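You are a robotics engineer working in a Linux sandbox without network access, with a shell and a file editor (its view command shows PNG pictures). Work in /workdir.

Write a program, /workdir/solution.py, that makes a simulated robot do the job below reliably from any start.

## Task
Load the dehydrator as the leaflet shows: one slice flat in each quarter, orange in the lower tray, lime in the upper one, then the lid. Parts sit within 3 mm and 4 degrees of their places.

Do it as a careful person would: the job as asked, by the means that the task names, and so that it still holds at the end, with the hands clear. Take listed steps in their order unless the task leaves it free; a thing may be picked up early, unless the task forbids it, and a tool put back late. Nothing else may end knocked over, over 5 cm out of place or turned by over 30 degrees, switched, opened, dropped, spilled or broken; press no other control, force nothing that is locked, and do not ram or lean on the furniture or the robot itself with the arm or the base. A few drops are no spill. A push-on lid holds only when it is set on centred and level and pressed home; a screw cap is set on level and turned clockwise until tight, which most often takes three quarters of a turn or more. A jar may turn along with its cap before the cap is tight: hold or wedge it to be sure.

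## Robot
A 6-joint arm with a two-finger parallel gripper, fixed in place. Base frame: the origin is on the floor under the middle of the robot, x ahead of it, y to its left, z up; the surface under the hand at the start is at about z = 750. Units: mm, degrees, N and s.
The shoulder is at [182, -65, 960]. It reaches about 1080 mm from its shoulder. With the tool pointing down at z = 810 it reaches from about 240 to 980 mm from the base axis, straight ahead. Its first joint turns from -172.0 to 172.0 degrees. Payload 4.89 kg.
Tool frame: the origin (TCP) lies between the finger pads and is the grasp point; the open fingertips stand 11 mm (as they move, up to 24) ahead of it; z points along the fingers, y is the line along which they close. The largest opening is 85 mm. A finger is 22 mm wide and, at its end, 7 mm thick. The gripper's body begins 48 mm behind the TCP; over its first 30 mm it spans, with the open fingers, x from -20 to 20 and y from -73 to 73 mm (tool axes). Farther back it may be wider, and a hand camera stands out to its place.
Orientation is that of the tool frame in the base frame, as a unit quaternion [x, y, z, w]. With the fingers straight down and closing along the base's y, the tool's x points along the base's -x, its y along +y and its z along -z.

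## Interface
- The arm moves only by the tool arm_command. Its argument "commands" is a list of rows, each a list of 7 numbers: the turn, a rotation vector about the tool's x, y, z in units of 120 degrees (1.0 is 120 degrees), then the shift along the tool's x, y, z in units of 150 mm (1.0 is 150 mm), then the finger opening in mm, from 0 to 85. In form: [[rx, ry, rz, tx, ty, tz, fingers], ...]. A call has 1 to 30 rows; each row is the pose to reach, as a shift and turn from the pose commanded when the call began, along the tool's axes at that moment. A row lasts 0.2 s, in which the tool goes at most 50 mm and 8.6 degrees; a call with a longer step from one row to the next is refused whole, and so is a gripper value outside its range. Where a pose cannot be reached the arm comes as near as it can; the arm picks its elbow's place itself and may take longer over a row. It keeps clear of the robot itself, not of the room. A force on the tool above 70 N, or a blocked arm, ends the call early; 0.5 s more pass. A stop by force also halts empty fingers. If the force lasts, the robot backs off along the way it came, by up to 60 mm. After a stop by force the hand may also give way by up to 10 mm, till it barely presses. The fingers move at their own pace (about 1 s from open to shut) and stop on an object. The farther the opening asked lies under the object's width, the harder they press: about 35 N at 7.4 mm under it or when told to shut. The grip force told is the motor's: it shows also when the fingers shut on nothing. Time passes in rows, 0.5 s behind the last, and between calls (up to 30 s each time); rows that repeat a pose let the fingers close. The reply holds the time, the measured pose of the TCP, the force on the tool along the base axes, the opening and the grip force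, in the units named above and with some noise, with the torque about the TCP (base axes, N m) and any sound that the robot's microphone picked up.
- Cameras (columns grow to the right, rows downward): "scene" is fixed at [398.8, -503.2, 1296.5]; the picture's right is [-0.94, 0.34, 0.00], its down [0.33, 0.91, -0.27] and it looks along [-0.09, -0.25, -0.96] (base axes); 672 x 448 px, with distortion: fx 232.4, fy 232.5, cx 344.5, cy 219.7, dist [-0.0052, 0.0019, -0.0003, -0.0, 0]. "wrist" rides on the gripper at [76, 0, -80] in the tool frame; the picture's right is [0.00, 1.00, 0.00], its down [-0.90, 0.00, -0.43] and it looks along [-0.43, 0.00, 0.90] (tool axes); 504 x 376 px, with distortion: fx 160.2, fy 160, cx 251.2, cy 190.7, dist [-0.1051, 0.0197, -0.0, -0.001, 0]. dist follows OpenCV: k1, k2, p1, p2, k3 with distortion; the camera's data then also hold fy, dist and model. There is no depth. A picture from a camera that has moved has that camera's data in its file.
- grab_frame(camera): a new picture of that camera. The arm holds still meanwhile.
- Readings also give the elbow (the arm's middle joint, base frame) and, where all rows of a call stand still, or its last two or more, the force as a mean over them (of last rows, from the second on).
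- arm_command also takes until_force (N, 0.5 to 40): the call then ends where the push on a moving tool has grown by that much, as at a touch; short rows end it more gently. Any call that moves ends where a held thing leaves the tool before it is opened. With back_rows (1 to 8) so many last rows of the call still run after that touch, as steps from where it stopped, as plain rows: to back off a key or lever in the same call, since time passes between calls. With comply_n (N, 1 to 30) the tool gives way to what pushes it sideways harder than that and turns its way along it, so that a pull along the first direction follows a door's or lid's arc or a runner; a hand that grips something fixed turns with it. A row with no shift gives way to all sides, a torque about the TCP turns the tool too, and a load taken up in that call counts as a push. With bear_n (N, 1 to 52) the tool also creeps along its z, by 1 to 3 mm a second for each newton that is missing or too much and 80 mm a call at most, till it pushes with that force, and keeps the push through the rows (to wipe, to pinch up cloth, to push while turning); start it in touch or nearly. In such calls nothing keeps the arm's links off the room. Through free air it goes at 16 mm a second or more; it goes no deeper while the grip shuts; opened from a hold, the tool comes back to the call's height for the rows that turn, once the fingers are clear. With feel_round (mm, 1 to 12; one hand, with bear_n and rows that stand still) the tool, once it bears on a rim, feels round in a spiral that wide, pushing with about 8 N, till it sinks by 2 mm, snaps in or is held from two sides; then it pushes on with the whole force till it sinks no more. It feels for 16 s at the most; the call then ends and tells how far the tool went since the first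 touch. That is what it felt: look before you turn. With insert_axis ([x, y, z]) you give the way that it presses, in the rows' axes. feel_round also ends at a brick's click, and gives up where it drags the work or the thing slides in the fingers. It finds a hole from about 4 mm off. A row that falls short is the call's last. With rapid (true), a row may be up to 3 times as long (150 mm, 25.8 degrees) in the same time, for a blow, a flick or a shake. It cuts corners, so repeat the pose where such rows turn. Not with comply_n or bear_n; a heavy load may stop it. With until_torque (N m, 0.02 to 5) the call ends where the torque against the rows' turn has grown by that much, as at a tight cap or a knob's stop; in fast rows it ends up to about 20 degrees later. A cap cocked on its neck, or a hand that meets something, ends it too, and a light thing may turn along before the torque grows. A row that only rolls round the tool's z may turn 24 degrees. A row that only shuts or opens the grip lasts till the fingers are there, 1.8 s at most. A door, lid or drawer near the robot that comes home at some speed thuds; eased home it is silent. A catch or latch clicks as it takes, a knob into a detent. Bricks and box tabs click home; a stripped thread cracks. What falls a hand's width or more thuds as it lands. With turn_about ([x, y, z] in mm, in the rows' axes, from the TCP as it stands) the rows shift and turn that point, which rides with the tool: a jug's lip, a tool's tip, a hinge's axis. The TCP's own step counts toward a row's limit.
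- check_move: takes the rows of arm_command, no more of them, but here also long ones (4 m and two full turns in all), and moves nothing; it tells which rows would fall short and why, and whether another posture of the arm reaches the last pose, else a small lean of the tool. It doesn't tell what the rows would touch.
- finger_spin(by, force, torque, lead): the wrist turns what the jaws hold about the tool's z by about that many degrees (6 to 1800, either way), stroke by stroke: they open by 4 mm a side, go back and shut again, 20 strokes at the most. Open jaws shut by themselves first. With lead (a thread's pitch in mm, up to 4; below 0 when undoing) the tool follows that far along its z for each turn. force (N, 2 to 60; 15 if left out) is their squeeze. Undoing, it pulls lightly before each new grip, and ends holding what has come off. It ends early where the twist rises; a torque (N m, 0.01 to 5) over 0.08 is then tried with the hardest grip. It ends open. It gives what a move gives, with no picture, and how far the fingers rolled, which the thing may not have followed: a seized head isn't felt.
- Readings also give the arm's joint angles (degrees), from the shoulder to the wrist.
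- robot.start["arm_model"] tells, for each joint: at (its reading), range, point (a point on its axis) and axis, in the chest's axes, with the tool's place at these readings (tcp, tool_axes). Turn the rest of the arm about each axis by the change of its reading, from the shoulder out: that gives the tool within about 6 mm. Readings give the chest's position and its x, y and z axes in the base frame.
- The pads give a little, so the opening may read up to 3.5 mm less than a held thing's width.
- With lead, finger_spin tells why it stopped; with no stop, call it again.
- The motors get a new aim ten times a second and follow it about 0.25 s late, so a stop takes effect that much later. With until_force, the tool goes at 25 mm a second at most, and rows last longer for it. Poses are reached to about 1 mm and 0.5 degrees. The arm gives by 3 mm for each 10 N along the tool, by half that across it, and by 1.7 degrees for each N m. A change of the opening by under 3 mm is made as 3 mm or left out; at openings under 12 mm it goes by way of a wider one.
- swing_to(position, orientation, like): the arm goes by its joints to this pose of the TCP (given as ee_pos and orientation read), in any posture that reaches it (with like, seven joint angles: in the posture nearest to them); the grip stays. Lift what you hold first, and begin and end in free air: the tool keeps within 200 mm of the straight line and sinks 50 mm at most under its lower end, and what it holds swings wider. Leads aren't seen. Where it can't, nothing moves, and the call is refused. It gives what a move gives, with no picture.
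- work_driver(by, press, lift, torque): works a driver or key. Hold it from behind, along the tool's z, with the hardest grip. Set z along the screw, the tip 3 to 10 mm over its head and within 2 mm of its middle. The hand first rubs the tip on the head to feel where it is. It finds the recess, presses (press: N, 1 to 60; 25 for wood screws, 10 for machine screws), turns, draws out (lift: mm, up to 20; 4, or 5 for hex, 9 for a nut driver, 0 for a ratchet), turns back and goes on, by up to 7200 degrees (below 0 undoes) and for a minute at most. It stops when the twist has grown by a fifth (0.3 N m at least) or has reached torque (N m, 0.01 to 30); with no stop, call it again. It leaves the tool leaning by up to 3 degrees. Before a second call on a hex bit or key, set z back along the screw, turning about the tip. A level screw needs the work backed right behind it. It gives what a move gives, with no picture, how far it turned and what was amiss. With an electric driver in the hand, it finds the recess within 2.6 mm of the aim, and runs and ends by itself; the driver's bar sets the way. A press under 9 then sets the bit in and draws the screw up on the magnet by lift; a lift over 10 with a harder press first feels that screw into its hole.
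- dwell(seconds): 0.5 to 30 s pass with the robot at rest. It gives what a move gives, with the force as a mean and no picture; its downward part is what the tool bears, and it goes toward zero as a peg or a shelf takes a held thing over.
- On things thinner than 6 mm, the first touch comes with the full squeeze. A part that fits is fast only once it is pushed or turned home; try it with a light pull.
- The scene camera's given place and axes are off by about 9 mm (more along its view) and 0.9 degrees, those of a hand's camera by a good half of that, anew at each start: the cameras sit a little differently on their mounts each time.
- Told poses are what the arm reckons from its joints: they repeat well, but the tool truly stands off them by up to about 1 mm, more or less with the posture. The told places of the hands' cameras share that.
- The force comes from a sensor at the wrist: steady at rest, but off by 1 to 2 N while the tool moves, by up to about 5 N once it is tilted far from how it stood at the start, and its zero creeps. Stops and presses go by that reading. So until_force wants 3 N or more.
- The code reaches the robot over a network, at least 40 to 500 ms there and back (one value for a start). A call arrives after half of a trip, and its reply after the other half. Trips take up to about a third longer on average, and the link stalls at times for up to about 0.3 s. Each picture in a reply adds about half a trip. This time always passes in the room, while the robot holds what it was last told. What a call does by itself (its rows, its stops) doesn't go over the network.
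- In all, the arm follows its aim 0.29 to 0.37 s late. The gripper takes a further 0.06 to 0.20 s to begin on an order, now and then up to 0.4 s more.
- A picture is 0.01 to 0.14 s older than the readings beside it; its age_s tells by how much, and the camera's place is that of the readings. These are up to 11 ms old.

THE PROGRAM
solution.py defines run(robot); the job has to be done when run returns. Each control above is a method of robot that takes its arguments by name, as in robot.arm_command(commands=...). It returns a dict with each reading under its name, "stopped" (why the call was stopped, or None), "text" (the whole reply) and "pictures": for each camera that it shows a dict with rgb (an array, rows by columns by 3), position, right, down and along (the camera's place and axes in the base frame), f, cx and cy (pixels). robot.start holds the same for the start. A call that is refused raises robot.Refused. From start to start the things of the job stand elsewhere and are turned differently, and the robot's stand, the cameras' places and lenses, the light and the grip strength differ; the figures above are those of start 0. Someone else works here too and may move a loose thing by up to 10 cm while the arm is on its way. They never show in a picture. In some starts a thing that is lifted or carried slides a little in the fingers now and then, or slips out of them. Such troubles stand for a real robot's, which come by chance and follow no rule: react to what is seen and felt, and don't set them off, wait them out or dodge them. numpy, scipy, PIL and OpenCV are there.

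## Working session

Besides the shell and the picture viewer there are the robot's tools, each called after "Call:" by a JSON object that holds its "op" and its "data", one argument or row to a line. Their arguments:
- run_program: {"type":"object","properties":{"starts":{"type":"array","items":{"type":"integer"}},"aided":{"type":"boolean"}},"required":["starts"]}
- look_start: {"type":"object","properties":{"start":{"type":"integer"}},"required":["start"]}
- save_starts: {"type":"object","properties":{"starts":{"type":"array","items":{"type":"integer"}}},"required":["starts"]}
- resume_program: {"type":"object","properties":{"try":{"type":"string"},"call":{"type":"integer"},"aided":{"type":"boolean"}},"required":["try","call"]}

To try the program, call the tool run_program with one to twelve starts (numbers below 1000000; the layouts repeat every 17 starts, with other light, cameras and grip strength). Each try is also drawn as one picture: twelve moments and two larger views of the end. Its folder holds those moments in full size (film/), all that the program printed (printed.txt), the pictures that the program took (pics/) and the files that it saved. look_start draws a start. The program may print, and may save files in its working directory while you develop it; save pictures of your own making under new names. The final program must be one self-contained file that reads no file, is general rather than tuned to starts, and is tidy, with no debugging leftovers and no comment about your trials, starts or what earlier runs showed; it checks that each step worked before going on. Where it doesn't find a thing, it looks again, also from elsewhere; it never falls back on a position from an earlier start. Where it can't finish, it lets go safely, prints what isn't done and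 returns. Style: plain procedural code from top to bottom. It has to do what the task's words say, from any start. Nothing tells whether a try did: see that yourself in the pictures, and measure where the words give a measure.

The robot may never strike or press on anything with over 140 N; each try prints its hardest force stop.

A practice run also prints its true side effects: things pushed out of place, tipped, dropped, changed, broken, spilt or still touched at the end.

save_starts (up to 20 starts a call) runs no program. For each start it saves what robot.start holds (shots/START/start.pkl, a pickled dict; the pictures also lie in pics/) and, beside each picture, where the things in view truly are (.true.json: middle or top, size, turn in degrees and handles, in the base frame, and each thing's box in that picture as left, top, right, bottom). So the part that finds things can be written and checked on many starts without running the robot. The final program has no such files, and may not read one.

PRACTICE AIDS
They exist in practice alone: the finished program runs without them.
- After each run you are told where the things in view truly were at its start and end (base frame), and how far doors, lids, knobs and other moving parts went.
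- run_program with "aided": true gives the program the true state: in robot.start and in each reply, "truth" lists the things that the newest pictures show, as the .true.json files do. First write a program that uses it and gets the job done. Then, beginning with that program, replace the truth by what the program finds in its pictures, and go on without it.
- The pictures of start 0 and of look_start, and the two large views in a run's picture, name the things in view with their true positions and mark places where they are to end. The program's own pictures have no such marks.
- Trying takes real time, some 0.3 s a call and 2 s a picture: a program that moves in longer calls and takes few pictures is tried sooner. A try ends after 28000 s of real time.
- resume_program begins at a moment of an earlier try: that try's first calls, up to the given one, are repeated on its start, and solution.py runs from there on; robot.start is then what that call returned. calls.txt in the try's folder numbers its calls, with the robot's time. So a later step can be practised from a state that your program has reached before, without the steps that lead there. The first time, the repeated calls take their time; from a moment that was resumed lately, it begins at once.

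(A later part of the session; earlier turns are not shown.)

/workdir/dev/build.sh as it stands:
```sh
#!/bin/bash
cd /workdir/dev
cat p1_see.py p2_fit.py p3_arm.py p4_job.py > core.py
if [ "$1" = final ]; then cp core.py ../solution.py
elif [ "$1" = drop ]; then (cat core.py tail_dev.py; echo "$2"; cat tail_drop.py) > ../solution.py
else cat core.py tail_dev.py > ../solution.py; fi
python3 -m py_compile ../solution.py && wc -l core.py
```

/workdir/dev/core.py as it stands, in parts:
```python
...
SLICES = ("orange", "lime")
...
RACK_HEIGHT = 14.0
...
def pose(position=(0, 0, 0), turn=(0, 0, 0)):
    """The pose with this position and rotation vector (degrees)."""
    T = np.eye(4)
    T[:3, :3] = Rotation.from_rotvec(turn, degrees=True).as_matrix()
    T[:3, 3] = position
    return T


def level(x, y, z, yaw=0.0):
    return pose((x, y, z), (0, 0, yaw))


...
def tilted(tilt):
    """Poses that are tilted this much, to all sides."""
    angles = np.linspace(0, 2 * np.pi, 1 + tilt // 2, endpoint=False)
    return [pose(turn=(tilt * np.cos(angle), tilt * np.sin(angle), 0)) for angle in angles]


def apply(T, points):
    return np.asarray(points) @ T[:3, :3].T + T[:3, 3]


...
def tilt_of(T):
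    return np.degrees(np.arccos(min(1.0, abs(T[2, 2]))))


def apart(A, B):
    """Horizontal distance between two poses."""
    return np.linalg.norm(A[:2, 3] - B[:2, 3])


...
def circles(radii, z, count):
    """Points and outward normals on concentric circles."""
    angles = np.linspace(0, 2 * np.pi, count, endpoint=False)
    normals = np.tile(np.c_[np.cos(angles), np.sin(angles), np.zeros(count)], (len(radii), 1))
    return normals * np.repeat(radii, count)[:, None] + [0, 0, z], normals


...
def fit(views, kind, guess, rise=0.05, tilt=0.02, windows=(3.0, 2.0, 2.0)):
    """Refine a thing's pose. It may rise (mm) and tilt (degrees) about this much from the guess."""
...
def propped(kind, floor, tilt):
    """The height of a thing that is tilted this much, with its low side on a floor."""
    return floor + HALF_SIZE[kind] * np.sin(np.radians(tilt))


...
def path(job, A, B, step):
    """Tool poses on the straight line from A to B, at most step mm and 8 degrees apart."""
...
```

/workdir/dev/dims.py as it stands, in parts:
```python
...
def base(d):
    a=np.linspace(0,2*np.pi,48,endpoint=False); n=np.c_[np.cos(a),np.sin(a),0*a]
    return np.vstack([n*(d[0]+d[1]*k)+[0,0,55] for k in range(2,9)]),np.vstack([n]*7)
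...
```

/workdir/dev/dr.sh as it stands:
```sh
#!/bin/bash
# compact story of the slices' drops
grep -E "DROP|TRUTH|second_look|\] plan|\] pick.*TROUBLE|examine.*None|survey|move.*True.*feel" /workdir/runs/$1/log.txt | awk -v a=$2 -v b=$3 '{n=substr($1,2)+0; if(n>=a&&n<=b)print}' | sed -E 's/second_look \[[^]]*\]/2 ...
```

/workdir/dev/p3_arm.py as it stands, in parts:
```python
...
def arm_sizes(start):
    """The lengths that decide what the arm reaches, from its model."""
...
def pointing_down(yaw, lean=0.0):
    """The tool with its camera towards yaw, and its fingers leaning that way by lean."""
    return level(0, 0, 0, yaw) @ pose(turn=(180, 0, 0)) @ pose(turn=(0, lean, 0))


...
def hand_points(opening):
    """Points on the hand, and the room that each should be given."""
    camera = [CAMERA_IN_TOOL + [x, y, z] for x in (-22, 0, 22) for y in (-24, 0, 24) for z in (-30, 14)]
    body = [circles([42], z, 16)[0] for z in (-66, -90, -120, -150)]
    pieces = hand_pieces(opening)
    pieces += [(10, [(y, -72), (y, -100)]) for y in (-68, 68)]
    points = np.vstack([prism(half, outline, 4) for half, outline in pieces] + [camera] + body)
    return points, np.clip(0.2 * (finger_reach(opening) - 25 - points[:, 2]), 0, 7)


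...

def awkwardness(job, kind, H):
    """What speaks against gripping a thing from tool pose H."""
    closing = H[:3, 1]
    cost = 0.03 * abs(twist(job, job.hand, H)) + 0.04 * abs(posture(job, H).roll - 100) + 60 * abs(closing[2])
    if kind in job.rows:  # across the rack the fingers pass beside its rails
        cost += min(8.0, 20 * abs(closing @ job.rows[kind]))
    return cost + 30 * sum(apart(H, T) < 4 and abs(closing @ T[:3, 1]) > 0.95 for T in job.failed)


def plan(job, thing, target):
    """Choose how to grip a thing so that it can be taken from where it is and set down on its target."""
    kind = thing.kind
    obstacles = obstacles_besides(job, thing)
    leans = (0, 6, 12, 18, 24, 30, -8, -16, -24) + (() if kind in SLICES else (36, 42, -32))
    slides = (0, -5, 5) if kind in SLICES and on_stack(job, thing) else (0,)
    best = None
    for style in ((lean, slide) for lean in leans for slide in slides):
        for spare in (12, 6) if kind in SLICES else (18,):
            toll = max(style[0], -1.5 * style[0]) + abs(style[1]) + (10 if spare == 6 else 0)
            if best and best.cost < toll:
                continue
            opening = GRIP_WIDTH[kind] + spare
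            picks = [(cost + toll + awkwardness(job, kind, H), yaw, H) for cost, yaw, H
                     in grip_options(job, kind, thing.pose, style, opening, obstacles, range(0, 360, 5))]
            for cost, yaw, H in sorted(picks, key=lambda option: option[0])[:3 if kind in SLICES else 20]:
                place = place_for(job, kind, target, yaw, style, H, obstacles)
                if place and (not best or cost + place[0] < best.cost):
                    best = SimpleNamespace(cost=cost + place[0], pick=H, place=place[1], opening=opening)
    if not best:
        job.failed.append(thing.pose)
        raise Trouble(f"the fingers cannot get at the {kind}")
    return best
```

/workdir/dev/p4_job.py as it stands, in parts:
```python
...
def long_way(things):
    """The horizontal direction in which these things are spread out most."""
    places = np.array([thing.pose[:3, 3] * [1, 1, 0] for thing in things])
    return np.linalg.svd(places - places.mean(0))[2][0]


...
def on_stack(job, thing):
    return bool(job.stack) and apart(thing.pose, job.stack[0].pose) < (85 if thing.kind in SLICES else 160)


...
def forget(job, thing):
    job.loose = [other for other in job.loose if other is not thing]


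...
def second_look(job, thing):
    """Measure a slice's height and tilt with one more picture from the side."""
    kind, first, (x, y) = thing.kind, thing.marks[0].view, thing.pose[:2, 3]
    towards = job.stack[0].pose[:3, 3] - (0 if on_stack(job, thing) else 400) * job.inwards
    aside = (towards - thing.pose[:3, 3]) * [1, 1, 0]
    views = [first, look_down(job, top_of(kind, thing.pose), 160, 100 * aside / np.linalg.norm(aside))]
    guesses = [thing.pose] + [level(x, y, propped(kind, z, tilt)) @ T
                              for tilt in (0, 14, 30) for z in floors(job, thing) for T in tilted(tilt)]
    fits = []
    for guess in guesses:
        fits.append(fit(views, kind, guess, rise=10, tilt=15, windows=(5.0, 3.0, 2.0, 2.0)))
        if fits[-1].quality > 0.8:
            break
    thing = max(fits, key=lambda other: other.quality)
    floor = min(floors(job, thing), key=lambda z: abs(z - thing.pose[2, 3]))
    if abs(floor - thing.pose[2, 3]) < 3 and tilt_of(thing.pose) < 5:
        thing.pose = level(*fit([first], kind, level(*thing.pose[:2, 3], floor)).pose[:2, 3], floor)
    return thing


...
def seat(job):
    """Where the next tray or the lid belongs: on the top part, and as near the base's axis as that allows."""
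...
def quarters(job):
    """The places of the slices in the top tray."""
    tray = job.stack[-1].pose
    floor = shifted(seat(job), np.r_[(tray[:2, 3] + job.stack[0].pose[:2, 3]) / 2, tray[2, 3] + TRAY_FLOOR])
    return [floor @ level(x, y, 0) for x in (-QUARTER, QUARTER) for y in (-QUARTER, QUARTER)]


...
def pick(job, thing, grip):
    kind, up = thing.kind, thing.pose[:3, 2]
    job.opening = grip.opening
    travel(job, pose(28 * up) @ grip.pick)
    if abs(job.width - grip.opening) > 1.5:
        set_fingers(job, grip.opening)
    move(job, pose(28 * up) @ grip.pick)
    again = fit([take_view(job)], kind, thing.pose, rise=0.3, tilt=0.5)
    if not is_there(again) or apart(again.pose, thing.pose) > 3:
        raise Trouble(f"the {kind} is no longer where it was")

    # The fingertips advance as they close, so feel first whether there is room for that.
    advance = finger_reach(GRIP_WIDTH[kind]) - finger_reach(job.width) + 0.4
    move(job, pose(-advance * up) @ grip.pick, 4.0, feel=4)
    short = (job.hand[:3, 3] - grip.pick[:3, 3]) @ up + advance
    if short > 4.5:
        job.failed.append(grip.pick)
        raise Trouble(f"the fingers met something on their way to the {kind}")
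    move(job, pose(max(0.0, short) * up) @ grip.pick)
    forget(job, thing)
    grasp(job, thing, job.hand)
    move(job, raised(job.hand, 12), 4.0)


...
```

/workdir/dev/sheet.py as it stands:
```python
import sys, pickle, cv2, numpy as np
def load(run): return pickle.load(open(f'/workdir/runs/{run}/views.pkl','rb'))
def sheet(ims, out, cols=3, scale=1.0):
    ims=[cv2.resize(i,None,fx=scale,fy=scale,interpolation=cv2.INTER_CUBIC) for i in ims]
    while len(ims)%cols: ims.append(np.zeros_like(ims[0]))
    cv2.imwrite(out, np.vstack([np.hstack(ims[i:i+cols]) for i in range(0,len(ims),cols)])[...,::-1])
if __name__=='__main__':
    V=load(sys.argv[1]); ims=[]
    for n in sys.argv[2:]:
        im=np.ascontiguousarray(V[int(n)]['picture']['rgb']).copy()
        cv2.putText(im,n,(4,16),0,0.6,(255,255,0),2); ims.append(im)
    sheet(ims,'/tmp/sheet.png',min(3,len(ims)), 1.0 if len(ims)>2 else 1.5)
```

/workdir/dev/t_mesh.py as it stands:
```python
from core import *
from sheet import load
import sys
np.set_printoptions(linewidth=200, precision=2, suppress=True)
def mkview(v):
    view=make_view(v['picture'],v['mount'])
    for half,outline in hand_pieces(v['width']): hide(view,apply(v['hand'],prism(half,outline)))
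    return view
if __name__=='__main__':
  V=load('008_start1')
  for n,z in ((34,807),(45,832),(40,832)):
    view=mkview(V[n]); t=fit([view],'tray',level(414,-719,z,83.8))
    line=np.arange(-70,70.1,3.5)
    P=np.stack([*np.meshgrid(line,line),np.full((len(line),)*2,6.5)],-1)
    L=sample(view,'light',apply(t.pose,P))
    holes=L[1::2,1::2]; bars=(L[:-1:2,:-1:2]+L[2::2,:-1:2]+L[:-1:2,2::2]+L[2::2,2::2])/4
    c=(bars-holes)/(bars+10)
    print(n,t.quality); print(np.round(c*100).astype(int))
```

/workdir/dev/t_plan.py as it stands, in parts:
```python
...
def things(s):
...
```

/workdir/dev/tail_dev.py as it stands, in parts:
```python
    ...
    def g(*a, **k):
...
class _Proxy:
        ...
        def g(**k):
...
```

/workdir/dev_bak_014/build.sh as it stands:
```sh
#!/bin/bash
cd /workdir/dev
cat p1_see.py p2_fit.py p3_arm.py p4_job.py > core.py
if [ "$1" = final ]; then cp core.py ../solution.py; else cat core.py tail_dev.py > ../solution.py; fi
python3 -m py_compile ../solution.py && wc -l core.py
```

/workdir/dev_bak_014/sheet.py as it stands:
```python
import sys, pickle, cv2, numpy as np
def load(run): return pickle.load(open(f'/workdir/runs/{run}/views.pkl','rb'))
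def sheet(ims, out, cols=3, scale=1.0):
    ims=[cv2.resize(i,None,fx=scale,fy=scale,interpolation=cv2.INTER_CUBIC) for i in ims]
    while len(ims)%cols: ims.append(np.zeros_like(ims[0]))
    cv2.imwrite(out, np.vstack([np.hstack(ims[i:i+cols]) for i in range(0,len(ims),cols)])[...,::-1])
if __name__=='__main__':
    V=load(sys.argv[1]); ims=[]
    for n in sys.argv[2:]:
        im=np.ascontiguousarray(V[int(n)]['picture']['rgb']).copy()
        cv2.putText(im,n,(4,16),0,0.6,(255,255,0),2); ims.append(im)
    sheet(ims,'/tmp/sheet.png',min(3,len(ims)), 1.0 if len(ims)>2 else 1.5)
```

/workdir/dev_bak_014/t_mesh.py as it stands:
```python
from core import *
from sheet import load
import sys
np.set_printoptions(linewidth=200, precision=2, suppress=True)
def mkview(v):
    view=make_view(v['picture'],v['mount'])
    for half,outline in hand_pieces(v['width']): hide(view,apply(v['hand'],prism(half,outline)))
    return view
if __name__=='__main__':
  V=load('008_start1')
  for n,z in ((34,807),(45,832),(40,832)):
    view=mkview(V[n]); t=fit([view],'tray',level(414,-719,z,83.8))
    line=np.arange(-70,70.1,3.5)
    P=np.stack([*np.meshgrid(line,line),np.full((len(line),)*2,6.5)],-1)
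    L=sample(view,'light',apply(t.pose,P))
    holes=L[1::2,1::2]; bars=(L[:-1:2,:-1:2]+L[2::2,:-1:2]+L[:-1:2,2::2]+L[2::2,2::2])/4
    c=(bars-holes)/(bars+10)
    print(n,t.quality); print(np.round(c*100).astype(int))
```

```bash
cd /workdir/runs/017_start33; ls pics film | head -30; python3 - <<'EOF'
import cv2,glob
f=sorted(glob.glob('pics/*scene.png'))[-1]; im=cv2.imread(f); print(f,im.shape)
cv2.imwrite('/tmp/sheet.png',cv2.resize(im[100:330,220:520],None,fx=4,fy=4,interpolation=cv2.INTER_CUBIC))
EOF
```

```text
film:
00_0s.png
01_31s.png
02_64s.png
03_91s.png
04_119s.png
05_151s.png
06_203s.png
07_254s.png
08_320s.png
09_402s.png
10_525s.png
11_614s.png

pics:
378_wrist.json
378_wrist.png
382_scene.json
382_scene.png
383_wrist.json
383_wrist.png
pics/382_scene.png (448, 672, 3)
```

View /tmp/sheet.png

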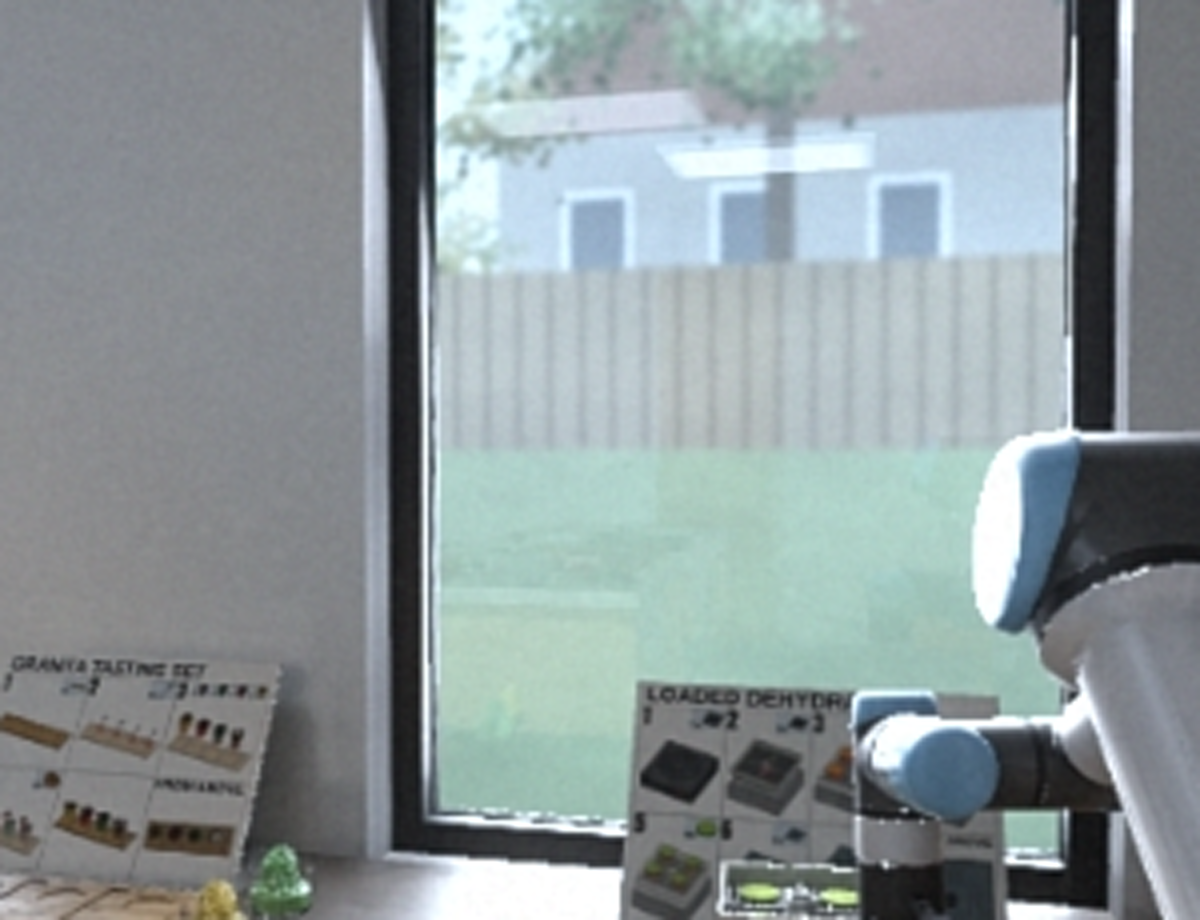

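```bash
cd /workdir/runs/017_start33; python3 - <<'EOF'
import cv2,glob
im=cv2.imread('pics/382_scene.png'); w=cv2.imread('pics/383_wrist.png')
a=cv2.resize(im[270:420,370:520],None,fx=4,fy=4,interpolation=cv2.INTER_CUBIC)
b=cv2.resize(w,None,fx=600/376,fy=600/376)
cv2.imwrite('/tmp/sheet.png',cv2.hconcat([a,b[:600]]))
EOF
```

```text
(no output)
```

View /tmp/sheet.png

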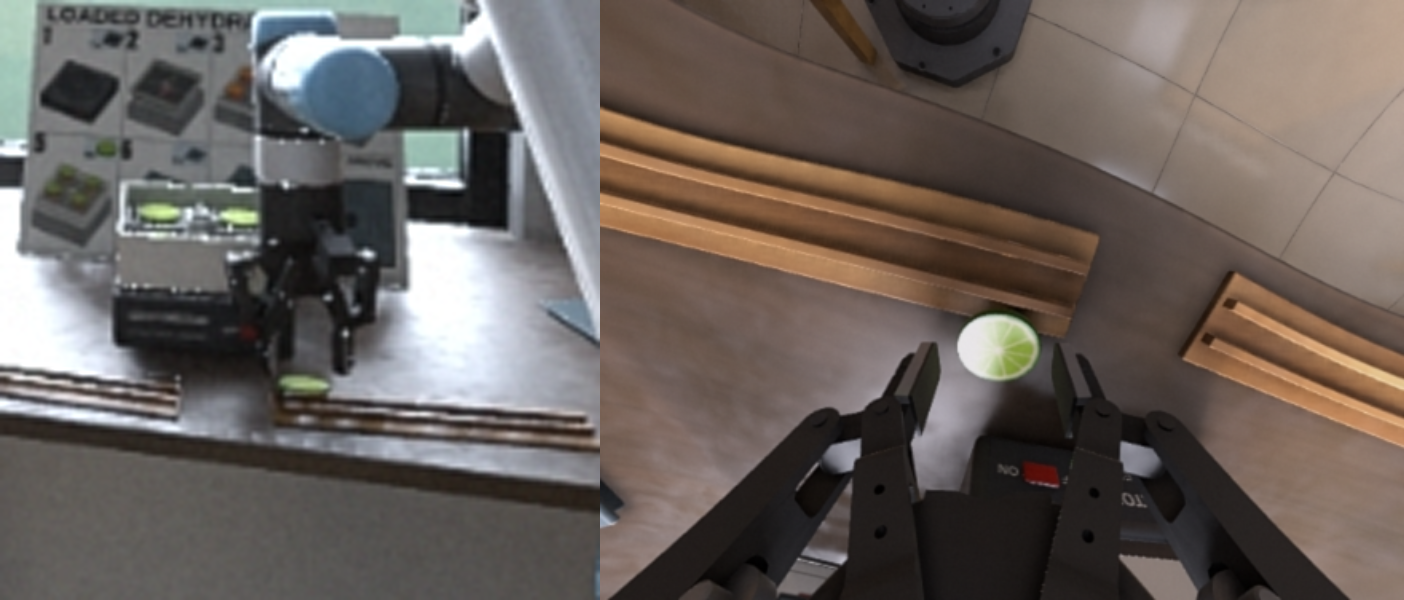

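```bash
cd /workdir/dev; cat > t_tilt.py <<'EOF'
from core import *
from sheet import load
from t_mesh import mkview
import sys,re,glob,os,time
P=r'\(([-\d.]+),([-\d.]+),([-\d.]+) y([-\d.]+) t([-\d.]+)\)'
for f in sorted(sum([glob.glob('/workdir/runs/%s_start*'%r) for r in sys.argv[1:]],[])):
    V=load(os.path.basename(f)); vs=[]; done=set()
    for l in open(f+'/log.txt'):
        if 'take_view' in l: vs.append(int(l.split('view')[-1]))
        if '] second_look' not in l: continue
        kind=re.search(r'\[(orange|lime)',l).group(1); a,b=[np.array(x,float) for x in re.findall(P,l)]
        t=min([t for t in V[vs[-1]]['truth']+V[vs[-2]]['truth'] if 'slice' in t['name']],key=lambda t:np.hypot(*(np.array(t['centre'][:2])-b[:2])))
        tt=min(t['tilt'],180-t['tilt'])
        if tt<3 or tuple(t['centre']) in done: continue
        done.add(tuple(t['centre']))
        views=[mkview(V[i]) for i in vs[-2:]]; t0=time.time()
        fl=[764,750,757] if t['centre'][2]<800 else [814 if kind=='orange' else 839]
        G=[level(*a[:2],propped(kind,z,tilt))@T for tilt in (0,14,30) for z in fl for T in tilted(tilt)]
        F=sorted([fit(views,kind,g,rise=10,tilt=15,windows=(5.0,3.0,2.0,2.0)) for g in G],key=lambda x:-x.quality)
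        d=lambda x:'(%.1f,%.1f,%.1f t%.0f q%.2f)'%(*apply(x.pose,(0,0,3)),tilt_of(x.pose),x.quality)
        print(os.path.basename(f),vs[-2:],t['centre'],tt,'was z%.1f t%.0f'%(b[2]+3,b[4]),l.strip()[-5:],'|',*[d(F[i]) for i in (0,1,5,20) if i<len(F)],'%.1fs'%(time.time()-t0))
EOF
python3 t_tilt.py 016
```

```text
016_start3 [46, 47] [494.0, -543.0, 771.0] 9 was z769.8 t13 q0.88 | (493.7,-542.2,769.7 t13 q0.92) (493.7,-542.2,769.8 t13 q0.92) (493.7,-542.2,769.7 t13 q0.92) (493.7,-542.2,769.8 t13 q0.91) 3.8s
016_start32 [40, 41] [425.0, -478.0, 770.0] 8 was z770.2 t11 q0.89 | (426.6,-478.5,770.1 t11 q0.90) (426.5,-478.5,770.1 t11 q0.90) (426.5,-478.6,770.0 t10 q0.90) (426.5,-478.5,770.1 t11 q0.89) 3.8s
016_start33 [89, 90] [381.0, -626.0, 757.0] 10 was z755.7 t8 q1.00 | (380.2,-626.6,755.7 t8 q1.00) (380.2,-626.6,755.7 t8 q1.00) (380.2,-626.6,755.7 t8 q1.00) (380.2,-626.6,755.7 t8 q1.00) 3.1s
016_start34 [26, 27] [633.0, -517.0, 762.0] 22 was z759.9 t16 q0.84 | (633.6,-517.8,759.7 t17 q0.85) (633.6,-517.8,759.8 t16 q0.85) (633.6,-517.8,759.8 t16 q0.82) (634.4,-518.8,772.3 t19 q0.64) 3.0s
016_start34 [71, 72] [203.0, -535.0, 760.0] 20 was z760.0 t19 q0.99 | (203.4,-534.7,759.9 t19 q0.99) (203.4,-534.7,759.8 t19 q0.99) (203.4,-534.7,759.9 t19 q0.99) (203.4,-534.7,759.9 t19 q0.99) 2.2s
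016_start35 [31, 32] [558.0, -550.0, 763.0] 25 was z763.2 t24 q0.99 | (558.4,-548.8,762.9 t24 q0.99) (558.4,-548.8,762.9 t24 q0.99) (558.4,-548.8,762.9 t24 q0.99) (558.4,-548.8,762.9 t24 q0.99) 2.2s
016_start36 [37, 38] [511.0, -553.0, 763.0] 24 was z763.7 t24 q0.99 | (512.0,-554.4,763.4 t24 q1.00) (512.0,-554.4,763.4 t24 q1.00) (512.0,-554.4,763.4 t24 q1.00) (512.0,-554.4,763.4 t24 q0.99) 2.1s
016_start36 [46, 47] [442.0, -548.0, 763.0] 23 was z764.0 t23 q0.99 | (442.5,-548.4,763.8 t23 q1.00) (442.5,-548.4,763.8 t23 q1.00) (442.5,-548.4,763.7 t23 q1.00) (442.5,-548.4,763.8 t23 q0.99) 2.1s
016_start36 [50, 51] [427.0, -550.0, 762.0] 21 was z762.1 t21 q0.99 | (427.7,-550.7,761.9 t21 q1.00) (427.7,-550.7,761.9 t21 q1.00) (427.7,-550.7,761.9 t21 q0.99) (427.7,-550.7,761.9 t21 q0.99) 2.3s
```

```bash
cd /workdir/dev; python3 - <<'EOF'
def sub(s,old,new):
    assert s.count(old)==1,(s.count(old),old)
    return s.replace(old,new)
s=open('p3_arm.py').read()
s=sub(s,'''    body = [circles([42], z, 16)[0] for z in (-66, -90, -120, -150)]
''','''    body = [circles([42], z, 16)[0] - [back, 0, 0] for z in (-76, -95, -120, -150) for back in (0, 12)]
''')
s=sub(s,'''def awkwardness(job, kind, H):''','''def awkwardness(job, thing, H):''')
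s=sub(s,'''    if kind in job.rows:  # across the rack the fingers pass beside its rails
        cost += min(8.0, 20 * abs(closing @ job.rows[kind]))
''','''    if thing.kind in job.rows and not on_stack(job, thing):
        along = abs(closing @ job.rows[thing.kind])
        if thing.pose[2, 3] > job.table + RACK_HEIGHT - 1:  # on the rack the fingers had best pass beside its rails,
            cost += min(8.0, 20 * along)
        else:  # and next to it, alongside the rack
            cost += 60 * np.sqrt(1 - min(1.0, along) ** 2)
''')
s=sub(s,'awkwardness(job, kind, H), yaw','awkwardness(job, thing, H), yaw')
open('p3_arm.py','w').write(s)
s=open('p4_job.py').read()
s=sub(s,'    if short > 4.5:\n','    if short > (7.5 if tilt_of(thing.pose) > 5 else 4.5):\n')
s=sub(s,'fits[-1].quality > 0.8:','fits[-1].quality > 0.82:')
open('p4_job.py','w').write(s)
EOF
./build.sh; grep -E "calibrate|check_stack|examine \[(tray|lid).*q0.00|TRUTH.*(tray|lid)" ../runs/016_start3/log.txt | sed -E "s/\('(orange|lime|rack|leaflet)[^)]*\),? ?//g; s/q0\...//g; s/ t0.0//g" | cut -c1-170 | awk 'NR<16 || NR>19' | head -40
cat > t_plan2.py <<'EOF'
exec(open('t_plan.py').read().split("for s in range(17):")[0])
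for s in range(17):
    T=things(s); base=[t for t in T if t.kind=='base'][0]
    job=SimpleNamespace(arm=arm_sizes(d),held=None,table=750,loose=[t for t in T if t is not base],stack=[base],failed=[],rows={},middle=base.pose,inwards=np.array([0,-1.,0]),hand=level(400,-600,1000)@pointing_down(90),width=85)
    out=[]
    for kind,t in zip(SLICES,sorted([t for t in T if t.kind=='tray'],key=lambda t:-t.pose[0,3])):
        forget(job,t); t.pose=seat(job); job.stack.append(t)
        row=sorted([x for x in T if x.kind==kind],key=lambda x:-apart(x.pose,base.pose)); job.rows[kind]=long_way(row)
        for x,q in zip(row,sorted(quarters(job),key=lambda T:-np.hypot(*T[:2,3]))):
            try: g=plan(job,x,q); out.append(f'{g.cost:.0f}/{tilt_of(g.pick):.0f}'); job.hand=g.place
            except Trouble as e: out.append('XXX')
            forget(job,x)
    print(s,*out)
EOF
python3 t_plan2.py
```

```text
1167 core.py
[2 11s] TRUTH [('base', 435, -732, 781, 176, 0), ('tray', 678, -705, 765, 98, 0), ('tray', 219, -720, 765, 172, 0), ('lid', -2, -708, 765, -36, 0), ]
[21 47s] calibrate [] -> None mount [1.  1.5 4.3] [-0.45  0.46  0.46] table 749.6 [base(434.1,-732.6,749.6 y85.5)]
[26 61s] check_stack [] -> view9 [base(434.4,-732.4,749.6 y85.5)]
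[31 67s] TRUTH [('tray', 726, -733, 765, 99, 0)]
[34 71s] TRUTH [('tray', 740, -741, 765, 99, 0)]
[34 71s] check_stack [] -> view12 [base(434.6,-732.3,749.6 y85.5)]
[53 94s] TRUTH [('tray', 750, -734, 765, 99, 0)]
[53 94s] check_stack [] -> view16 [base(433.2,-733.2,749.6 y85.5)]
[65 112s] TRUTH [('tray', 434, -732, 844, 86, 0)]
[71 120s] TRUTH [('tray', 434, -734, 822, 86, 0)]
[71 120s] examine [tray(433.2,-733.2,806.6 y85.5)] -> tray(432.6,-733.5,808.0 y85.5) 
[73 122s] check_stack [] -> view21 [base(433.2,-733.2,749.6 y85.5) tray(433.4,-733.3,806.6 y85.5)]
[92 145s] check_stack [] -> view25 [base(433.2,-733.2,749.6 y85.5) tray(432.7,-733.7,806.6 y85.5)]
[114 172s] check_stack [] -> view31 [base(433.2,-733.2,749.6 y85.5) tray(433.3,-733.8,806.6 y85.5)]
[136 202s] check_stack [] -> view37 [base(433.2,-733.2,749.6 y85.5) tray(433.7,-733.2,806.6 y85.5)]
[240 330s] check_stack [] -> view63 [base(433.2,-733.2,749.6 y85.5) tray(433.5,-733.5,806.6 y85.5)]
[242 331s] check_stack [] -> view64 [base(433.2,-733.2,749.6 y85.5) tray(433.7,-733.3,806.6 y85.5)]
[254 347s] TRUTH [('tray', 435, -734, 868, 176, 0)]
[260 355s] TRUTH [('tray', 433, -734, 847, 176, 0)]
[260 355s] examine [tray(433.2,-733.2,831.6 y85.5)] -> tray(432.9,-733.5,831.9 y85.4) 
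[262 357s] check_stack [] -> view69 [base(433.2,-733.2,749.6 y85.5) tray(433.7,-733.3,806.6 y85.5) tray(433.0,-733.5,831.6 y85.5)]
[284 388s] check_stack [] -> view75 [base(433.2,-733.2,749.6 y85.5) tray(433.7,-733.3,806.6 y85.5) tray(433.1,-733.4,831.6 y85.4)]
[306 417s] check_stack [] -> view81 [base(433.2,-733.2,749.6 y85.5) tray(433.7,-733.3,806.6 y85.5) tray(433.0,-733.6,831.6 y85.4)]
[328 445s] check_stack [] -> view87 [base(433.2,-733.2,749.6 y85.5) tray(433.7,-733.3,806.6 y85.5) tray(432.9,-733.3,831.6 y85.4)]
[350 471s] check_stack [] -> view93 [base(433.2,-733.2,749.6 y85.5) tray(433.7,-733.3,806.6 y85.5) tray(432.9,-733.4,831.6 y85.4)]
[352 472s] check_stack [] -> view94 [base(433.2,-733.2,749.6 y85.5) tray(433.7,-733.3,806.6 y85.5) tray(433.3,-733.2,831.6 y85.3)]
[364 495s] TRUTH [('lid', 435, -733, 894, -5, 0)]
[370 503s] TRUTH [('tray', 433, -735, 847, 176, 0), ('lid', 433, -734, 872, -4, 0)]
[370 503s] examine [lid(433.2,-733.2,856.6 y85.4)] -> lid(431.9,-734.1,856.9 y85.8)q1.00 
[380 514s] TRUTH [('lid', 434, -733, 895, -4, 0)]
[386 522s] TRUTH [('lid', 434, -735, 872, -5, 0)]
[386 522s] examine [lid(433.2,-733.2,856.6 y85.4)] -> lid(432.9,-734.4,856.9 y85.1)q1.00 
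0 10/0 9/0 8/0 8/0 4/0 4/0 4/0 4/0
1 11/0 9/0 9/0 9/0 4/0 3/0 4/0 10/0
2 10/0 9/0 8/0 8/0 4/0 3/0 3/0 6/0
3 10/0 9/0 8/0 8/0 4/0 3/0 3/0 3/0
4 10/0 9/0 9/0 8/0 3/0 3/0 12/0 22/8
5 10/0 8/0 8/0 8/0 4/0 3/0 3/0 13/0
6 9/0 8/0 11/0 15/0 4/0 4/0 3/0 10/0
7 10/0 8/0 8/0 14/0 3/0 2/0 3/0 13/0
8 10/0 9/0 8/0 8/0 4/0 3/0 3/0 4/0
9 10/0 8/0 8/0 8/0 3/0 3/0 3/0 12/0
10 40/8 12/0 8/0 8/0 17/12 9/6 3/0 12/0
11 11/0 9/0 8/0 8/0 4/0 4/0 3/0 3/0
12 10/0 9/0 9/0 15/0 10/6 4/0 4/0 4/0
13 9/0 7/0 7/0 7/0 4/0 3/0 3/0 3/0
14 9/0 7/0 7/0 7/0 4/0 3/0 3/0 10/0
15 10/0 9/0 8/0 14/0 5/0 4/0 4/0 4/0
16 26/6 8/0 8/0 8/0 18/12 4/0 4/0 4/0
```

```bash
cd /workdir/dev; ./build.sh drop "DROP_SEED=1; DROP_MAX=3; DROP_NEAR=0.4; DROP_P=dict(tray=0.35,lid=0.6,orange=0.3,lime=0.5)"
```

```text
1167 core.py
```

Call:
{"op": "run_program", "data": {
  "starts": [0,7,8,10,33,35],
  "aided": true
}}

```text
start 0: the program ran to its end; ended at 557 s after 347 calls; force stops 0; side effects: none; picture: runs/018_start0/film.png
truly, at the start (base frame, mm): dehydrator base middle [416.0, -730.0, 781.0], turned -174.0 degrees; drying tray middle [629.0, -726.0, 765.0], turned 177.0 degrees; orange slice middle [707.0, -533.0, 767.0], turned -172.0 degrees; orange slice middle [643.0, -543.0, 767.0], turned -132.0 degrees; orange slice middle [578.0, -552.0, 767.0], turned -92.0 degrees; orange slice middle [514.0, -562.0, 767.0], turned -52.0 degrees; drying tray middle [221.0, -712.0, 765.0], turned -179.0 degrees; lime slice middle [418.0, -543.0, 767.0], turned -173.0 degrees; lime slice middle [353.0, -551.0, 767.0], turned -133.0 degrees; lime slice middle [289.0, -559.0, 767.0], turned -93.0 degrees; lime slice middle [224.0, -566.0, 767.0], turned -53.0 degrees; dehydrator lid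 middle [12.0, -720.0, 765.0], turned -145.0 degrees; tea towel middle [-511.0, -561.0, 911.0], its own corners [[-745.0, -896.0, 911.0], [-282.0, -892.0, 912.0], [-274.0, -230.0, 911.0], [-737.0, -235.0, 911.0]], 100% lying open
truly, at the end (base frame, mm): dehydrator base middle [445.0, -738.0, 781.0], turned -174.0 degrees; drying tray middle [445.0, -740.0, 822.0], turned -174.0 degrees; drying tray middle [445.0, -741.0, 847.0], turned -174.0 degrees; dehydrator lid middle [445.0, -740.0, 872.0], turned -174.0 degrees; draining rack middle [321.0, -555.0, 757.0], turned -173.0 degrees; leaflet middle [386.0, -940.0, 883.0], turned 179.0 degrees; draining rack middle [611.0, -548.0, 757.0], turned -172.0 degrees
At finding the base: the base was not seen from all sides.
At the orange slices: the orange was dropped on purpose.
At the orange slices: the orange was dropped on purpose.
At the orange slices: the orange was dropped on purpose.
The dehydrator is loaded.

start 7: the program ran to its end; ended at 762 s after 406 calls; force stops 0; side effects: none; picture: runs/018_start7/film.png
truly, at the start (base frame, mm): dehydrator base middle [328.0, -768.0, 781.0], turned -175.0 degrees; drying tray middle [563.0, -767.0, 765.0], turned -179.0 degrees; orange slice middle [597.0, -591.0, 767.0], turned -175.0 degrees; orange slice middle [532.0, -597.0, 767.0], turned -135.0 degrees; orange slice middle [467.0, -602.0, 767.0], turned -95.0 degrees; orange slice middle [402.0, -608.0, 767.0], turned -55.0 degrees; drying tray middle [95.0, -777.0, 765.0], turned -171.0 degrees; lime slice middle [303.0, -622.0, 767.0], turned 168.0 degrees; lime slice middle [240.0, -608.0, 767.0], turned -152.0 degrees; lime slice middle [177.0, -594.0, 767.0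], turned -112.0 degrees; lime slice middle [113.0, -580.0, 767.0], turned -72.0 degrees; dehydrator lid middle [-131.0, -715.0, 765.0], turned 61.0 degrees; draining rack middle [208.0, -601.0, 757.0], turned 168.0 degrees
truly, at the end (base frame, mm): dehydrator base middle [328.0, -768.0, 781.0], turned -175.0 degrees; drying tray middle [327.0, -770.0, 822.0], turned -175.0 degrees; orange slice middle [372.0, -807.0, 817.0], turned -131.0 degrees; orange slice middle [290.0, -813.0, 817.0], turned -89.0 degrees; orange slice middle [284.0, -732.0, 817.0], turned -129.0 degrees; orange slice middle [366.0, -726.0, 817.0], turned -51.0 degrees; drying tray middle [328.0, -769.0, 847.0], turned -176.0 degrees; lime slice middle [365.0, -725.0, 842.0], turned 167.0 degrees; lime slice middle [290.0, -814.0, 842.0], turned -177.0 degrees; lime slice middle [371.0, -807.0, 842.0], turned -139.0 degrees; lime slice middle [321.0, -762.0, 859.0], turned -73.0 degrees; dehydrator lid middle [-131.0, -715.0, 765.0], turned 61.0 degrees; leaflet middle [243.0, -989.0, 883.0], turned -180.0 degrees; draining rack middle [208.0, -601.0, 757.0], turned 168.0 degrees; draining rack middle [499.0, -600.0, 757.0], turned -175.0 degrees
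At the orange slices: the orange was dropped on purpose.
At the orange slices: the orange was dropped on purpose.
At the orange slices: the orange is no longer where it was.
At the lime slices: the lime was dropped on purpose.
At the lime slices: no lime was found.
At the lime slices: no lime was found.
At the lime slices: no lime was found.
At the lime slices: no lime was found.
At the lime slices: no lime was found.
At the lime slices: no lime was found.
At the lime slices: no lime was found.
Not done: the lime slices, the lid

start 8: the program ran to its end; ended at 493 s after 333 calls; force stops 0; side effects: none; picture: runs/018_start8/film.png
truly, at the start (base frame, mm): dehydrator base middle [445.0, -731.0, 781.0], turned 174.0 degrees; drying tray middle [707.0, -710.0, 765.0], turned 95.0 degrees; orange slice middle [703.0, -558.0, 767.0], turned 179.0 degrees; orange slice middle [638.0, -557.0, 767.0], turned -141.0 degrees; orange slice middle [573.0, -556.0, 767.0], turned -101.0 degrees; orange slice middle [508.0, -554.0, 767.0], turned -61.0 degrees; drying tray middle [199.0, -708.0, 765.0], turned 10.0 degrees; lime slice middle [361.0, -563.0, 767.0], turned 179.0 degrees; lime slice middle [296.0, -562.0, 767.0], turned -141.0 degrees; lime slice middle [231.0, -560.0, 767.0], turned -101.0 degrees; lime slice middle [166.0, -559.0, 767.0], turned -61.0 degrees; dehydrator lid middle [-39.0, -682.0, 765.0], turned -158.0 degrees
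truly, at the end (base frame, mm): dehydrator base middle [445.0, -731.0, 781.0], turned 174.0 degrees; drying tray middle [445.0, -732.0, 822.0], turned 84.0 degrees; drying tray middle [445.0, -732.0, 847.0], turned -6.0 degrees; dehydrator lid middle [445.0, -732.0, 872.0], turned 174.0 degrees; leaflet middle [420.0, -941.0, 883.0], turned 180.0 degrees; draining rack middle [263.0, -561.0, 757.0], turned 179.0 degrees; draining rack middle [605.0, -556.0, 757.0], turned 179.0 degrees
At the lower tray: the tray was dropped on purpose.
At the orange slices: the orange was dropped on purpose.
At the orange slices: the orange was dropped on purpose.
The dehydrator is loaded.

start 10: the program ran to its end; ended at 527 s after 283 calls; force stops 0; side effects: none; picture: runs/018_start10/film.png
truly, at the start (base frame, mm): dehydrator base middle [469.0, -780.0, 781.0], turned -179.0 degrees; drying tray middle [705.0, -789.0, 765.0], turned -177.0 degrees; orange slice middle [724.0, -630.0, 767.0], turned 169.0 degrees; orange slice middle [661.0, -618.0, 767.0], turned -151.0 degrees; orange slice middle [597.0, -606.0, 767.0], turned -111.0 degrees; orange slice middle [533.0, -594.0, 767.0], turned -71.0 degrees; drying tray middle [265.0, -764.0, 765.0], turned 177.0 degrees; lime slice middle [411.0, -628.0, 767.0], turned 175.0 degrees; lime slice middle [346.0, -622.0, 767.0], turned -145.0 degrees; lime slice middle [282.0, -616.0, 767.0], turned -105.0 degrees; lime slice middle [217.0, -611.0, 767.0], turned -65.0 degrees; dehydrator lid middle [38.0, -708.0, 765.0], turned -43.0 degrees; draining rack middle [314.0, -619.0, 757.0], turned 175.0 degrees
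truly, at the end (base frame, mm): dehydrator base middle [469.0, -780.0, 781.0], turned -179.0 degrees; drying tray middle [469.0, -780.0, 822.0], turned -179.0 degrees; orange slice middle [593.0, -745.0, 753.0], turned 168.0 degrees; orange slice middle [428.0, -822.0, 817.0], turned -164.0 degrees; orange slice middle [510.0, -739.0, 817.0], turned -18.0 degrees; orange slice middle [511.0, -822.0, 817.0], turned -108.0 degrees; drying tray middle [265.0, -764.0, 765.0], turned 177.0 degrees; lime slice middle [411.0, -628.0, 767.0], turned 175.0 degrees; lime slice middle [346.0, -622.0, 767.0], turned -145.0 degrees; lime slice middle [282.0, -616.0, 767.0], turned -105.0 degrees; lime slice middle [217.0, -611.0, 767.0], turned -65.0 degrees; dehydrator lid middle [38.0, -708.0, 765.0], turned -43.0 degrees; draining rack middle [629.0, -612.0, 757.0], turned 169.0 degrees; draining rack middle [314.0, -619.0, 757.0], turned 175.0 degrees; leaflet middle [469.0, -992.0, 883.0], turned 179.0 degrees
At the lower tray: the tray is no longer where it was.
At the orange slices: the orange was dropped on purpose.
At the orange slices: the orange did not come to rest at its place.
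At the orange slices: the orange did not come to rest at its place.
At the orange slices: the orange was dropped on purpose.
At the orange slices: the orange was dropped on purpose.
At the orange slices: the orange did not come to rest at its place.
At the orange slices: the orange did not come to rest at its place.
At the orange slices: the fingers cannot get at the orange.
Not done: the orange slices, the upper tray, the lime slices, the lid

start 33: the program ran to its end; ended at 597 s after 335 calls; force stops 0; side effects: none; picture: runs/018_start33/film.png
truly, at the start (base frame, mm): dehydrator base middle [479.0, -762.0, 781.0], turned -175.0 degrees; drying tray middle [718.0, -740.0, 765.0], turned -2.0 degrees; orange slice middle [712.0, -578.0, 767.0], turned 178.0 degrees; orange slice middle [647.0, -576.0, 767.0], turned -142.0 degrees; orange slice middle [582.0, -574.0, 767.0], turned -102.0 degrees; orange slice middle [517.0, -572.0, 767.0], turned -62.0 degrees; drying tray middle [283.0, -771.0, 765.0], turned -172.0 degrees; lime slice middle [378.0, -586.0, 767.0], turned -174.0 degrees; lime slice middle [313.0, -592.0, 767.0], turned -134.0 degrees; lime slice middle [248.0, -599.0, 767.0], turned -94.0 degrees; lime slice middle [184.0, -605.0, 767.0], turned -54.0 degrees; dehydrator lid middle [42.0, -842.0, 765.0], turned -64.0 degrees
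truly, at the end (base frame, mm): dehydrator base middle [479.0, -762.0, 781.0], turned -175.0 degrees; drying tray middle [479.0, -764.0, 822.0], turned 5.0 degrees; drying tray middle [479.0, -763.0, 847.0], turned -175.0 degrees; dehydrator lid middle [479.0, -763.0, 872.0], turned -85.0 degrees; draining rack middle [281.0, -596.0, 757.0], turned -174.0 degrees; leaflet middle [481.0, -991.0, 883.0], turned -179.0 degrees; draining rack middle [615.0, -575.0, 757.0], turned 178.0 degrees
At the lower tray: the tray slipped out of the fingers.
At the upper tray: the tray was dropped on purpose.
At the lime slices: the lime was dropped on purpose.
At the lime slices: the lime was dropped on purpose.
The dehydrator is loaded.

start 35: the program ran to its end; ended at 358 s after 214 calls; force stops 0; side effects: none; picture: runs/018_start35/film.png
truly, at the start (base frame, mm): dehydrator base middle [415.0, -719.0, 781.0], turned 174.0 degrees; drying tray middle [640.0, -704.0, 765.0], turned -171.0 degrees; orange slice middle [686.0, -535.0, 767.0], turned 176.0 degrees; orange slice middle [622.0, -531.0, 767.0], turned -144.0 degrees; orange slice middle [557.0, -527.0, 767.0], turned -104.0 degrees; orange slice middle [492.0, -523.0, 767.0], turned -64.0 degrees; drying tray middle [209.0, -694.0, 765.0], turned -180.0 degrees; lime slice middle [382.0, -568.0, 767.0], turned 177.0 degrees; lime slice middle [317.0, -565.0, 767.0], turned -143.0 degrees; lime slice middle [252.0, -562.0, 767.0], turned -103.0 degrees; lime slice middle [187.0, -558.0, 767.0], turned -63.0 degrees; dehydrator lid middle [4.0, -657.0, 765.0], turned 111.0 degrees; draining rack middle [285.0, -563.0, 757.0], turned 177.0 degrees
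truly, at the end (base frame, mm): dehydrator base middle [415.0, -719.0, 781.0], turned 174.0 degrees; drying tray middle [414.0, -721.0, 822.0], turned 174.0 degrees; orange slice middle [451.0, -767.0, 817.0], turned -154.0 degrees; orange slice middle [369.0, -758.0, 817.0], turned -114.0 degrees; orange slice middle [460.0, -685.0, 817.0], turned -76.0 degrees; orange slice middle [385.0, -668.0, 817.0], turned -70.0 degrees; drying tray middle [209.0, -694.0, 765.0], turned -180.0 degrees; lime slice middle [382.0, -568.0, 767.0], turned 177.0 degrees; lime slice middle [317.0, -565.0, 767.0], turned -143.0 degrees; lime slice middle [252.0, -562.0, 767.0], turned -103.0 degrees; lime slice middle [187.0, -558.0, 767.0], turned -63.0 degrees; dehydrator lid middle [4.0, -657.0, 765.0], turned 111.0 degrees; draining rack middle [285.0, -563.0, 757.0], turned 177.0 degrees; leaflet middle [370.0, -934.0, 883.0], turned 178.0 degrees; draining rack middle [589.0, -530.0, 757.0], turned 177.0 degrees
At the orange slices: the orange is no longer where it was.
At the orange slices: the fingers missed the orange.
At the orange slices: the orange was dropped on purpose.
At the orange slices: the orange was dropped on purpose.
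At the orange slices: the orange is no longer where it was.
At the orange slices: the orange is no longer where it was.
At the orange slices: the orange is no longer where it was.
At the orange slices: the orange is no longer where it was.
Not done: the orange slices, the upper tray, the lime slices, the lid
```

```bash
cd /workdir/dev; grep -B9 -m2 "did not come to rest" ../runs/018_start10/log.txt | grep -vE "take_view" | cut -c1-200 | head -12; grep -E "\] plan \[orange|put_slice" ../runs/018_start10/log.txt | cut -c1-220; echo; grep -B6 -m1 "fingers missed" ../runs/018_start35/log.txt | cut -c1-200; ./dr.sh 018_start35 165 200
```

```text
[87 170s] pick [orange(659.7,-618.4,763.8 y0.0 t0.0)q0.91 cost 45.6 pick (658.8,-618.3,784.6 y-10.0 t12.0) place (508.9,-820.8,834.6 y-44.4 t12.0) open 62.0] -> None 
[88 172s] move [(658.3,-617.8,880.5 y-9.8 t11.9) 25.0] -> False at (658.5,-618.2,880.5 y-9.8 t11.9) w49.3 F4.1
[89 175s] move [(508.4,-820.8,880.6 y-44.4 t12.0) 25.0] -> False at (507.9,-820.4,880.4 y-44.7 t11.7) w49.3 F4.6
[90 175s] TRUTH [('orange', 510, -822, 863, 174, 0)]
[90 175s] spot [tray (468.1,-780.5,806.8 y0.6 t0.0) 110 [806.8] 1] -> [tray(467.9,-781.3,807.5 y0.6 t0.0)q0.68] 
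[90 175s] see_in_hand [view26] -> None orange(507.1,-820.0,855.4 y-34.8 t1.2) in hand [-5.9  0.5 24.3]
[91 177s] move [(510.3,-821.6,868.8 y-44.4 t12.0) 10.0] -> False at (509.8,-821.9,868.5 y-44.6 t12.1) w49.3 F3.6
[92 181s] move [(510.3,-821.6,834.8 y-44.4 t12.0) 3.0] -> False at (510.7,-821.4,836.9 y-44.1 t12.0) w49.3 F4.0 feel
[92 181s] put_slice [(509.5,-821.4,813.8 y0.6 t0.0) (508.9,-820.8,834.6 y-44.4 t12.0)] TROUBLE the orange did not come to rest at its place
[92 181s] fill_tray [orange] TROUBLE the orange did not come to rest at its place
[61 124s] plan [orange(723.5,-630.6,763.8 y0.0 t0.0)q0.94 (509.5,-821.6,813.8 y0.6 t0.0)] -> cost 44.5 pick (722.6,-630.4,784.6 y-10.0 t12.0) place (508.9,-821.0,834.6 y-44.4 t12.0) open 62.0 
[80 155s] plan [orange(659.7,-618.4,763.8 y0.0 t0.0)q0.91 (509.5,-821.4,813.8 y0.6 t0.0)] -> cost 45.6 pick (658.8,-618.3,784.6 y-10.0 t12.0) place (508.9,-820.8,834.6 y-44.4 t12.0) open 62.0 
[92 181s] put_slice [(509.5,-821.4,813.8 y0.6 t0.0) (508.9,-820.8,834.6 y-44.4 t12.0)] TROUBLE the orange did not come to rest at its place
[104 204s] plan [orange(660.5,-618.6,763.8 y0.0 t0.0)q0.89 (509.4,-821.4,813.8 y0.6 t0.0)] -> cost 46.2 pick (659.7,-618.4,784.6 y-10.0 t12.0) place (508.8,-820.8,834.6 y-44.4 t12.0) open 62.0 
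[116 229s] put_slice [(509.4,-821.4,813.8 y0.6 t0.0) (508.8,-820.8,834.6 y-44.4 t12.0)] TROUBLE the orange did not come to rest at its place
[128 253s] plan [orange(659.9,-617.6,763.8 y0.0 t0.0)q0.92 (509.6,-821.3,813.8 y0.6 t0.0)] -> cost 46.6 pick (659.0,-617.5,784.6 y-10.0 t12.0) place (509.0,-820.8,834.6 y-44.4 t12.0) open 62.0 
[147 283s] plan [orange(595.9,-606.3,763.8 y0.0 t0.0)q0.90 (509.4,-821.5,813.8 y0.7 t0.0)] -> cost 45.0 pick (595.1,-606.2,784.6 y-10.0 t12.0) place (508.8,-820.9,834.6 y-44.3 t12.0) open 62.0 
[166 313s] plan [orange(531.8,-593.6,763.8 y0.0 t0.0)q0.98 (509.5,-821.3,813.8 y0.7 t0.0)] -> cost 46.6 pick (531.0,-593.5,784.6 y-10.0 t12.0) place (508.9,-820.7,834.6 y-44.3 t12.0) open 62.0 
[178 338s] put_slice [(509.5,-821.3,813.8 y0.7 t0.0) (508.9,-820.7,834.6 y-44.3 t12.0)] TROUBLE the orange did not come to rest at its place
[190 360s] plan [orange(531.3,-594.6,763.8 y0.0 t0.0)q0.99 (509.5,-821.4,813.8 y0.6 t0.0)] -> cost 45.8 pick (530.5,-594.5,784.6 y-10.0 t12.0) place (508.9,-820.8,834.6 y-44.4 t12.0) open 62.0 
[202 385s] put_slice [(509.5,-821.4,813.8 y0.6 t0.0) (508.9,-820.8,834.6 y-44.4 t12.0)] TROUBLE the orange did not come to rest at its place
[214 407s] plan [orange(530.5,-595.5,763.8 y0.0 t0.0)q0.97 (509.4,-821.4,813.8 y0.6 t0.0)] -> cost 45.7 pick (529.7,-595.3,784.6 y-10.0 t12.0) place (508.8,-820.8,834.6 y-44.4 t12.0) open 62.0 
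[229 435s] put_slice [(509.4,-821.4,813.8 y0.6 t0.0) (508.8,-820.8,834.6 y-44.4 t12.0)] -> None 
[236 443s] plan [orange(613.2,-679.5,749.8 y0.0 t0.0)q0.78 (427.5,-822.4,813.8 y0.6 t0.0)] -> cost 93.6 pick (613.2,-679.5,768.7 y-25.0 t0.0) place (427.5,-822.4,832.7 y-44.4 t0.0) open 56.0 
[251 472s] put_slice [(427.5,-822.4,813.8 y0.6 t0.0) (427.5,-822.4,832.7 y-44.4 t0.0)] -> None 
[258 480s] plan [orange(576.5,-657.7,749.8 y0.0 t0.0)q1.00 (508.6,-739.5,813.8 y0.6 t0.0)] -> cost 31.9 pick (576.7,-657.2,770.1 y75.0 t8.0) place (509.0,-739.1,834.1 y45.6 t8.0) open 62.0 
[273 510s] put_slice [(508.6,-739.5,813.8 y0.6 t0.0) (509.0,-739.1,834.1 y45.6 t8.0)] -> None 
[282 524s] plan [orange(592.1,-745.0,749.8 y0.0 t0.0)q1.00 (426.5,-740.3,813.8 y0.7 t0.0)] TROUBLE the fingers cannot get at the orange

[129 223s] move [(492.3,-522.4,878.0 y10.0 t0.0) 45.0] -> False at (492.4,-522.3,877.3 y10.0 t0.4) w62.5 F0.1
[130 224s] move [(492.3,-522.4,809.9 y10.0 t0.0)] -> False at (492.1,-522.1,810.5 y10.0 t0.4) w62.5 F0.1
[131 224s] take_view [] -> view40 
[132 227s] move [(492.3,-522.4,778.8 y10.0 t0.0) 4.0] -> False at (492.3,-522.4,779.1 y10.0 t0.3) w62.5 F0.0 feel
[133 228s] move [(492.3,-522.4,782.2 y10.0 t0.0)] -> False at (492.2,-522.4,781.9 y10.0 t0.4) w62.5 F0.1
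[134 230s] set_fingers [47.0] -> None 
[134 230s] pick [orange(492.3,-522.4,763.0 y0.0 t0.0)q0.89 cost 10.5 pick (492.3,-522.4,781.9 y10.0 t0.0) place (378.6,-674.9,831.9 y38.7 t0.0) open 62.0] TROUBLE the fingers missed the orange
[170] DROP orange (384.2,-668.6,856.8 y0.0 t0.2)
[176] TRUTH [('orange', 385, -668, 817, -70, 0), ('rack', 589, -530, 757, 177, 0)]
[180] 2nd -> orange(384.8,-667.4,811.9 y-0.7 t7.9)q0.77 
[180] plan cost 60.0 pick (383.7,-669.6,831.3 y49.6 t7.9) open 56.0 
[183] TROUBLE the orange is no longer where it was
[190] 2nd -> orange(384.6,-667.7,812.3 y-1.0 t7.6)q0.76 
[190] plan cost 54.8 pick (382.9,-669.5,831.8 y49.2 t7.6) open 56.0 
[193] TROUBLE the orange is no longer where it was
[200] 2nd -> orange(384.5,-667.5,811.8 y-0.2 t9.0)q0.76 
[200] plan cost 63.1 pick (383.6,-669.4,831.3 y50.3 t9.0) open 56.0 
```

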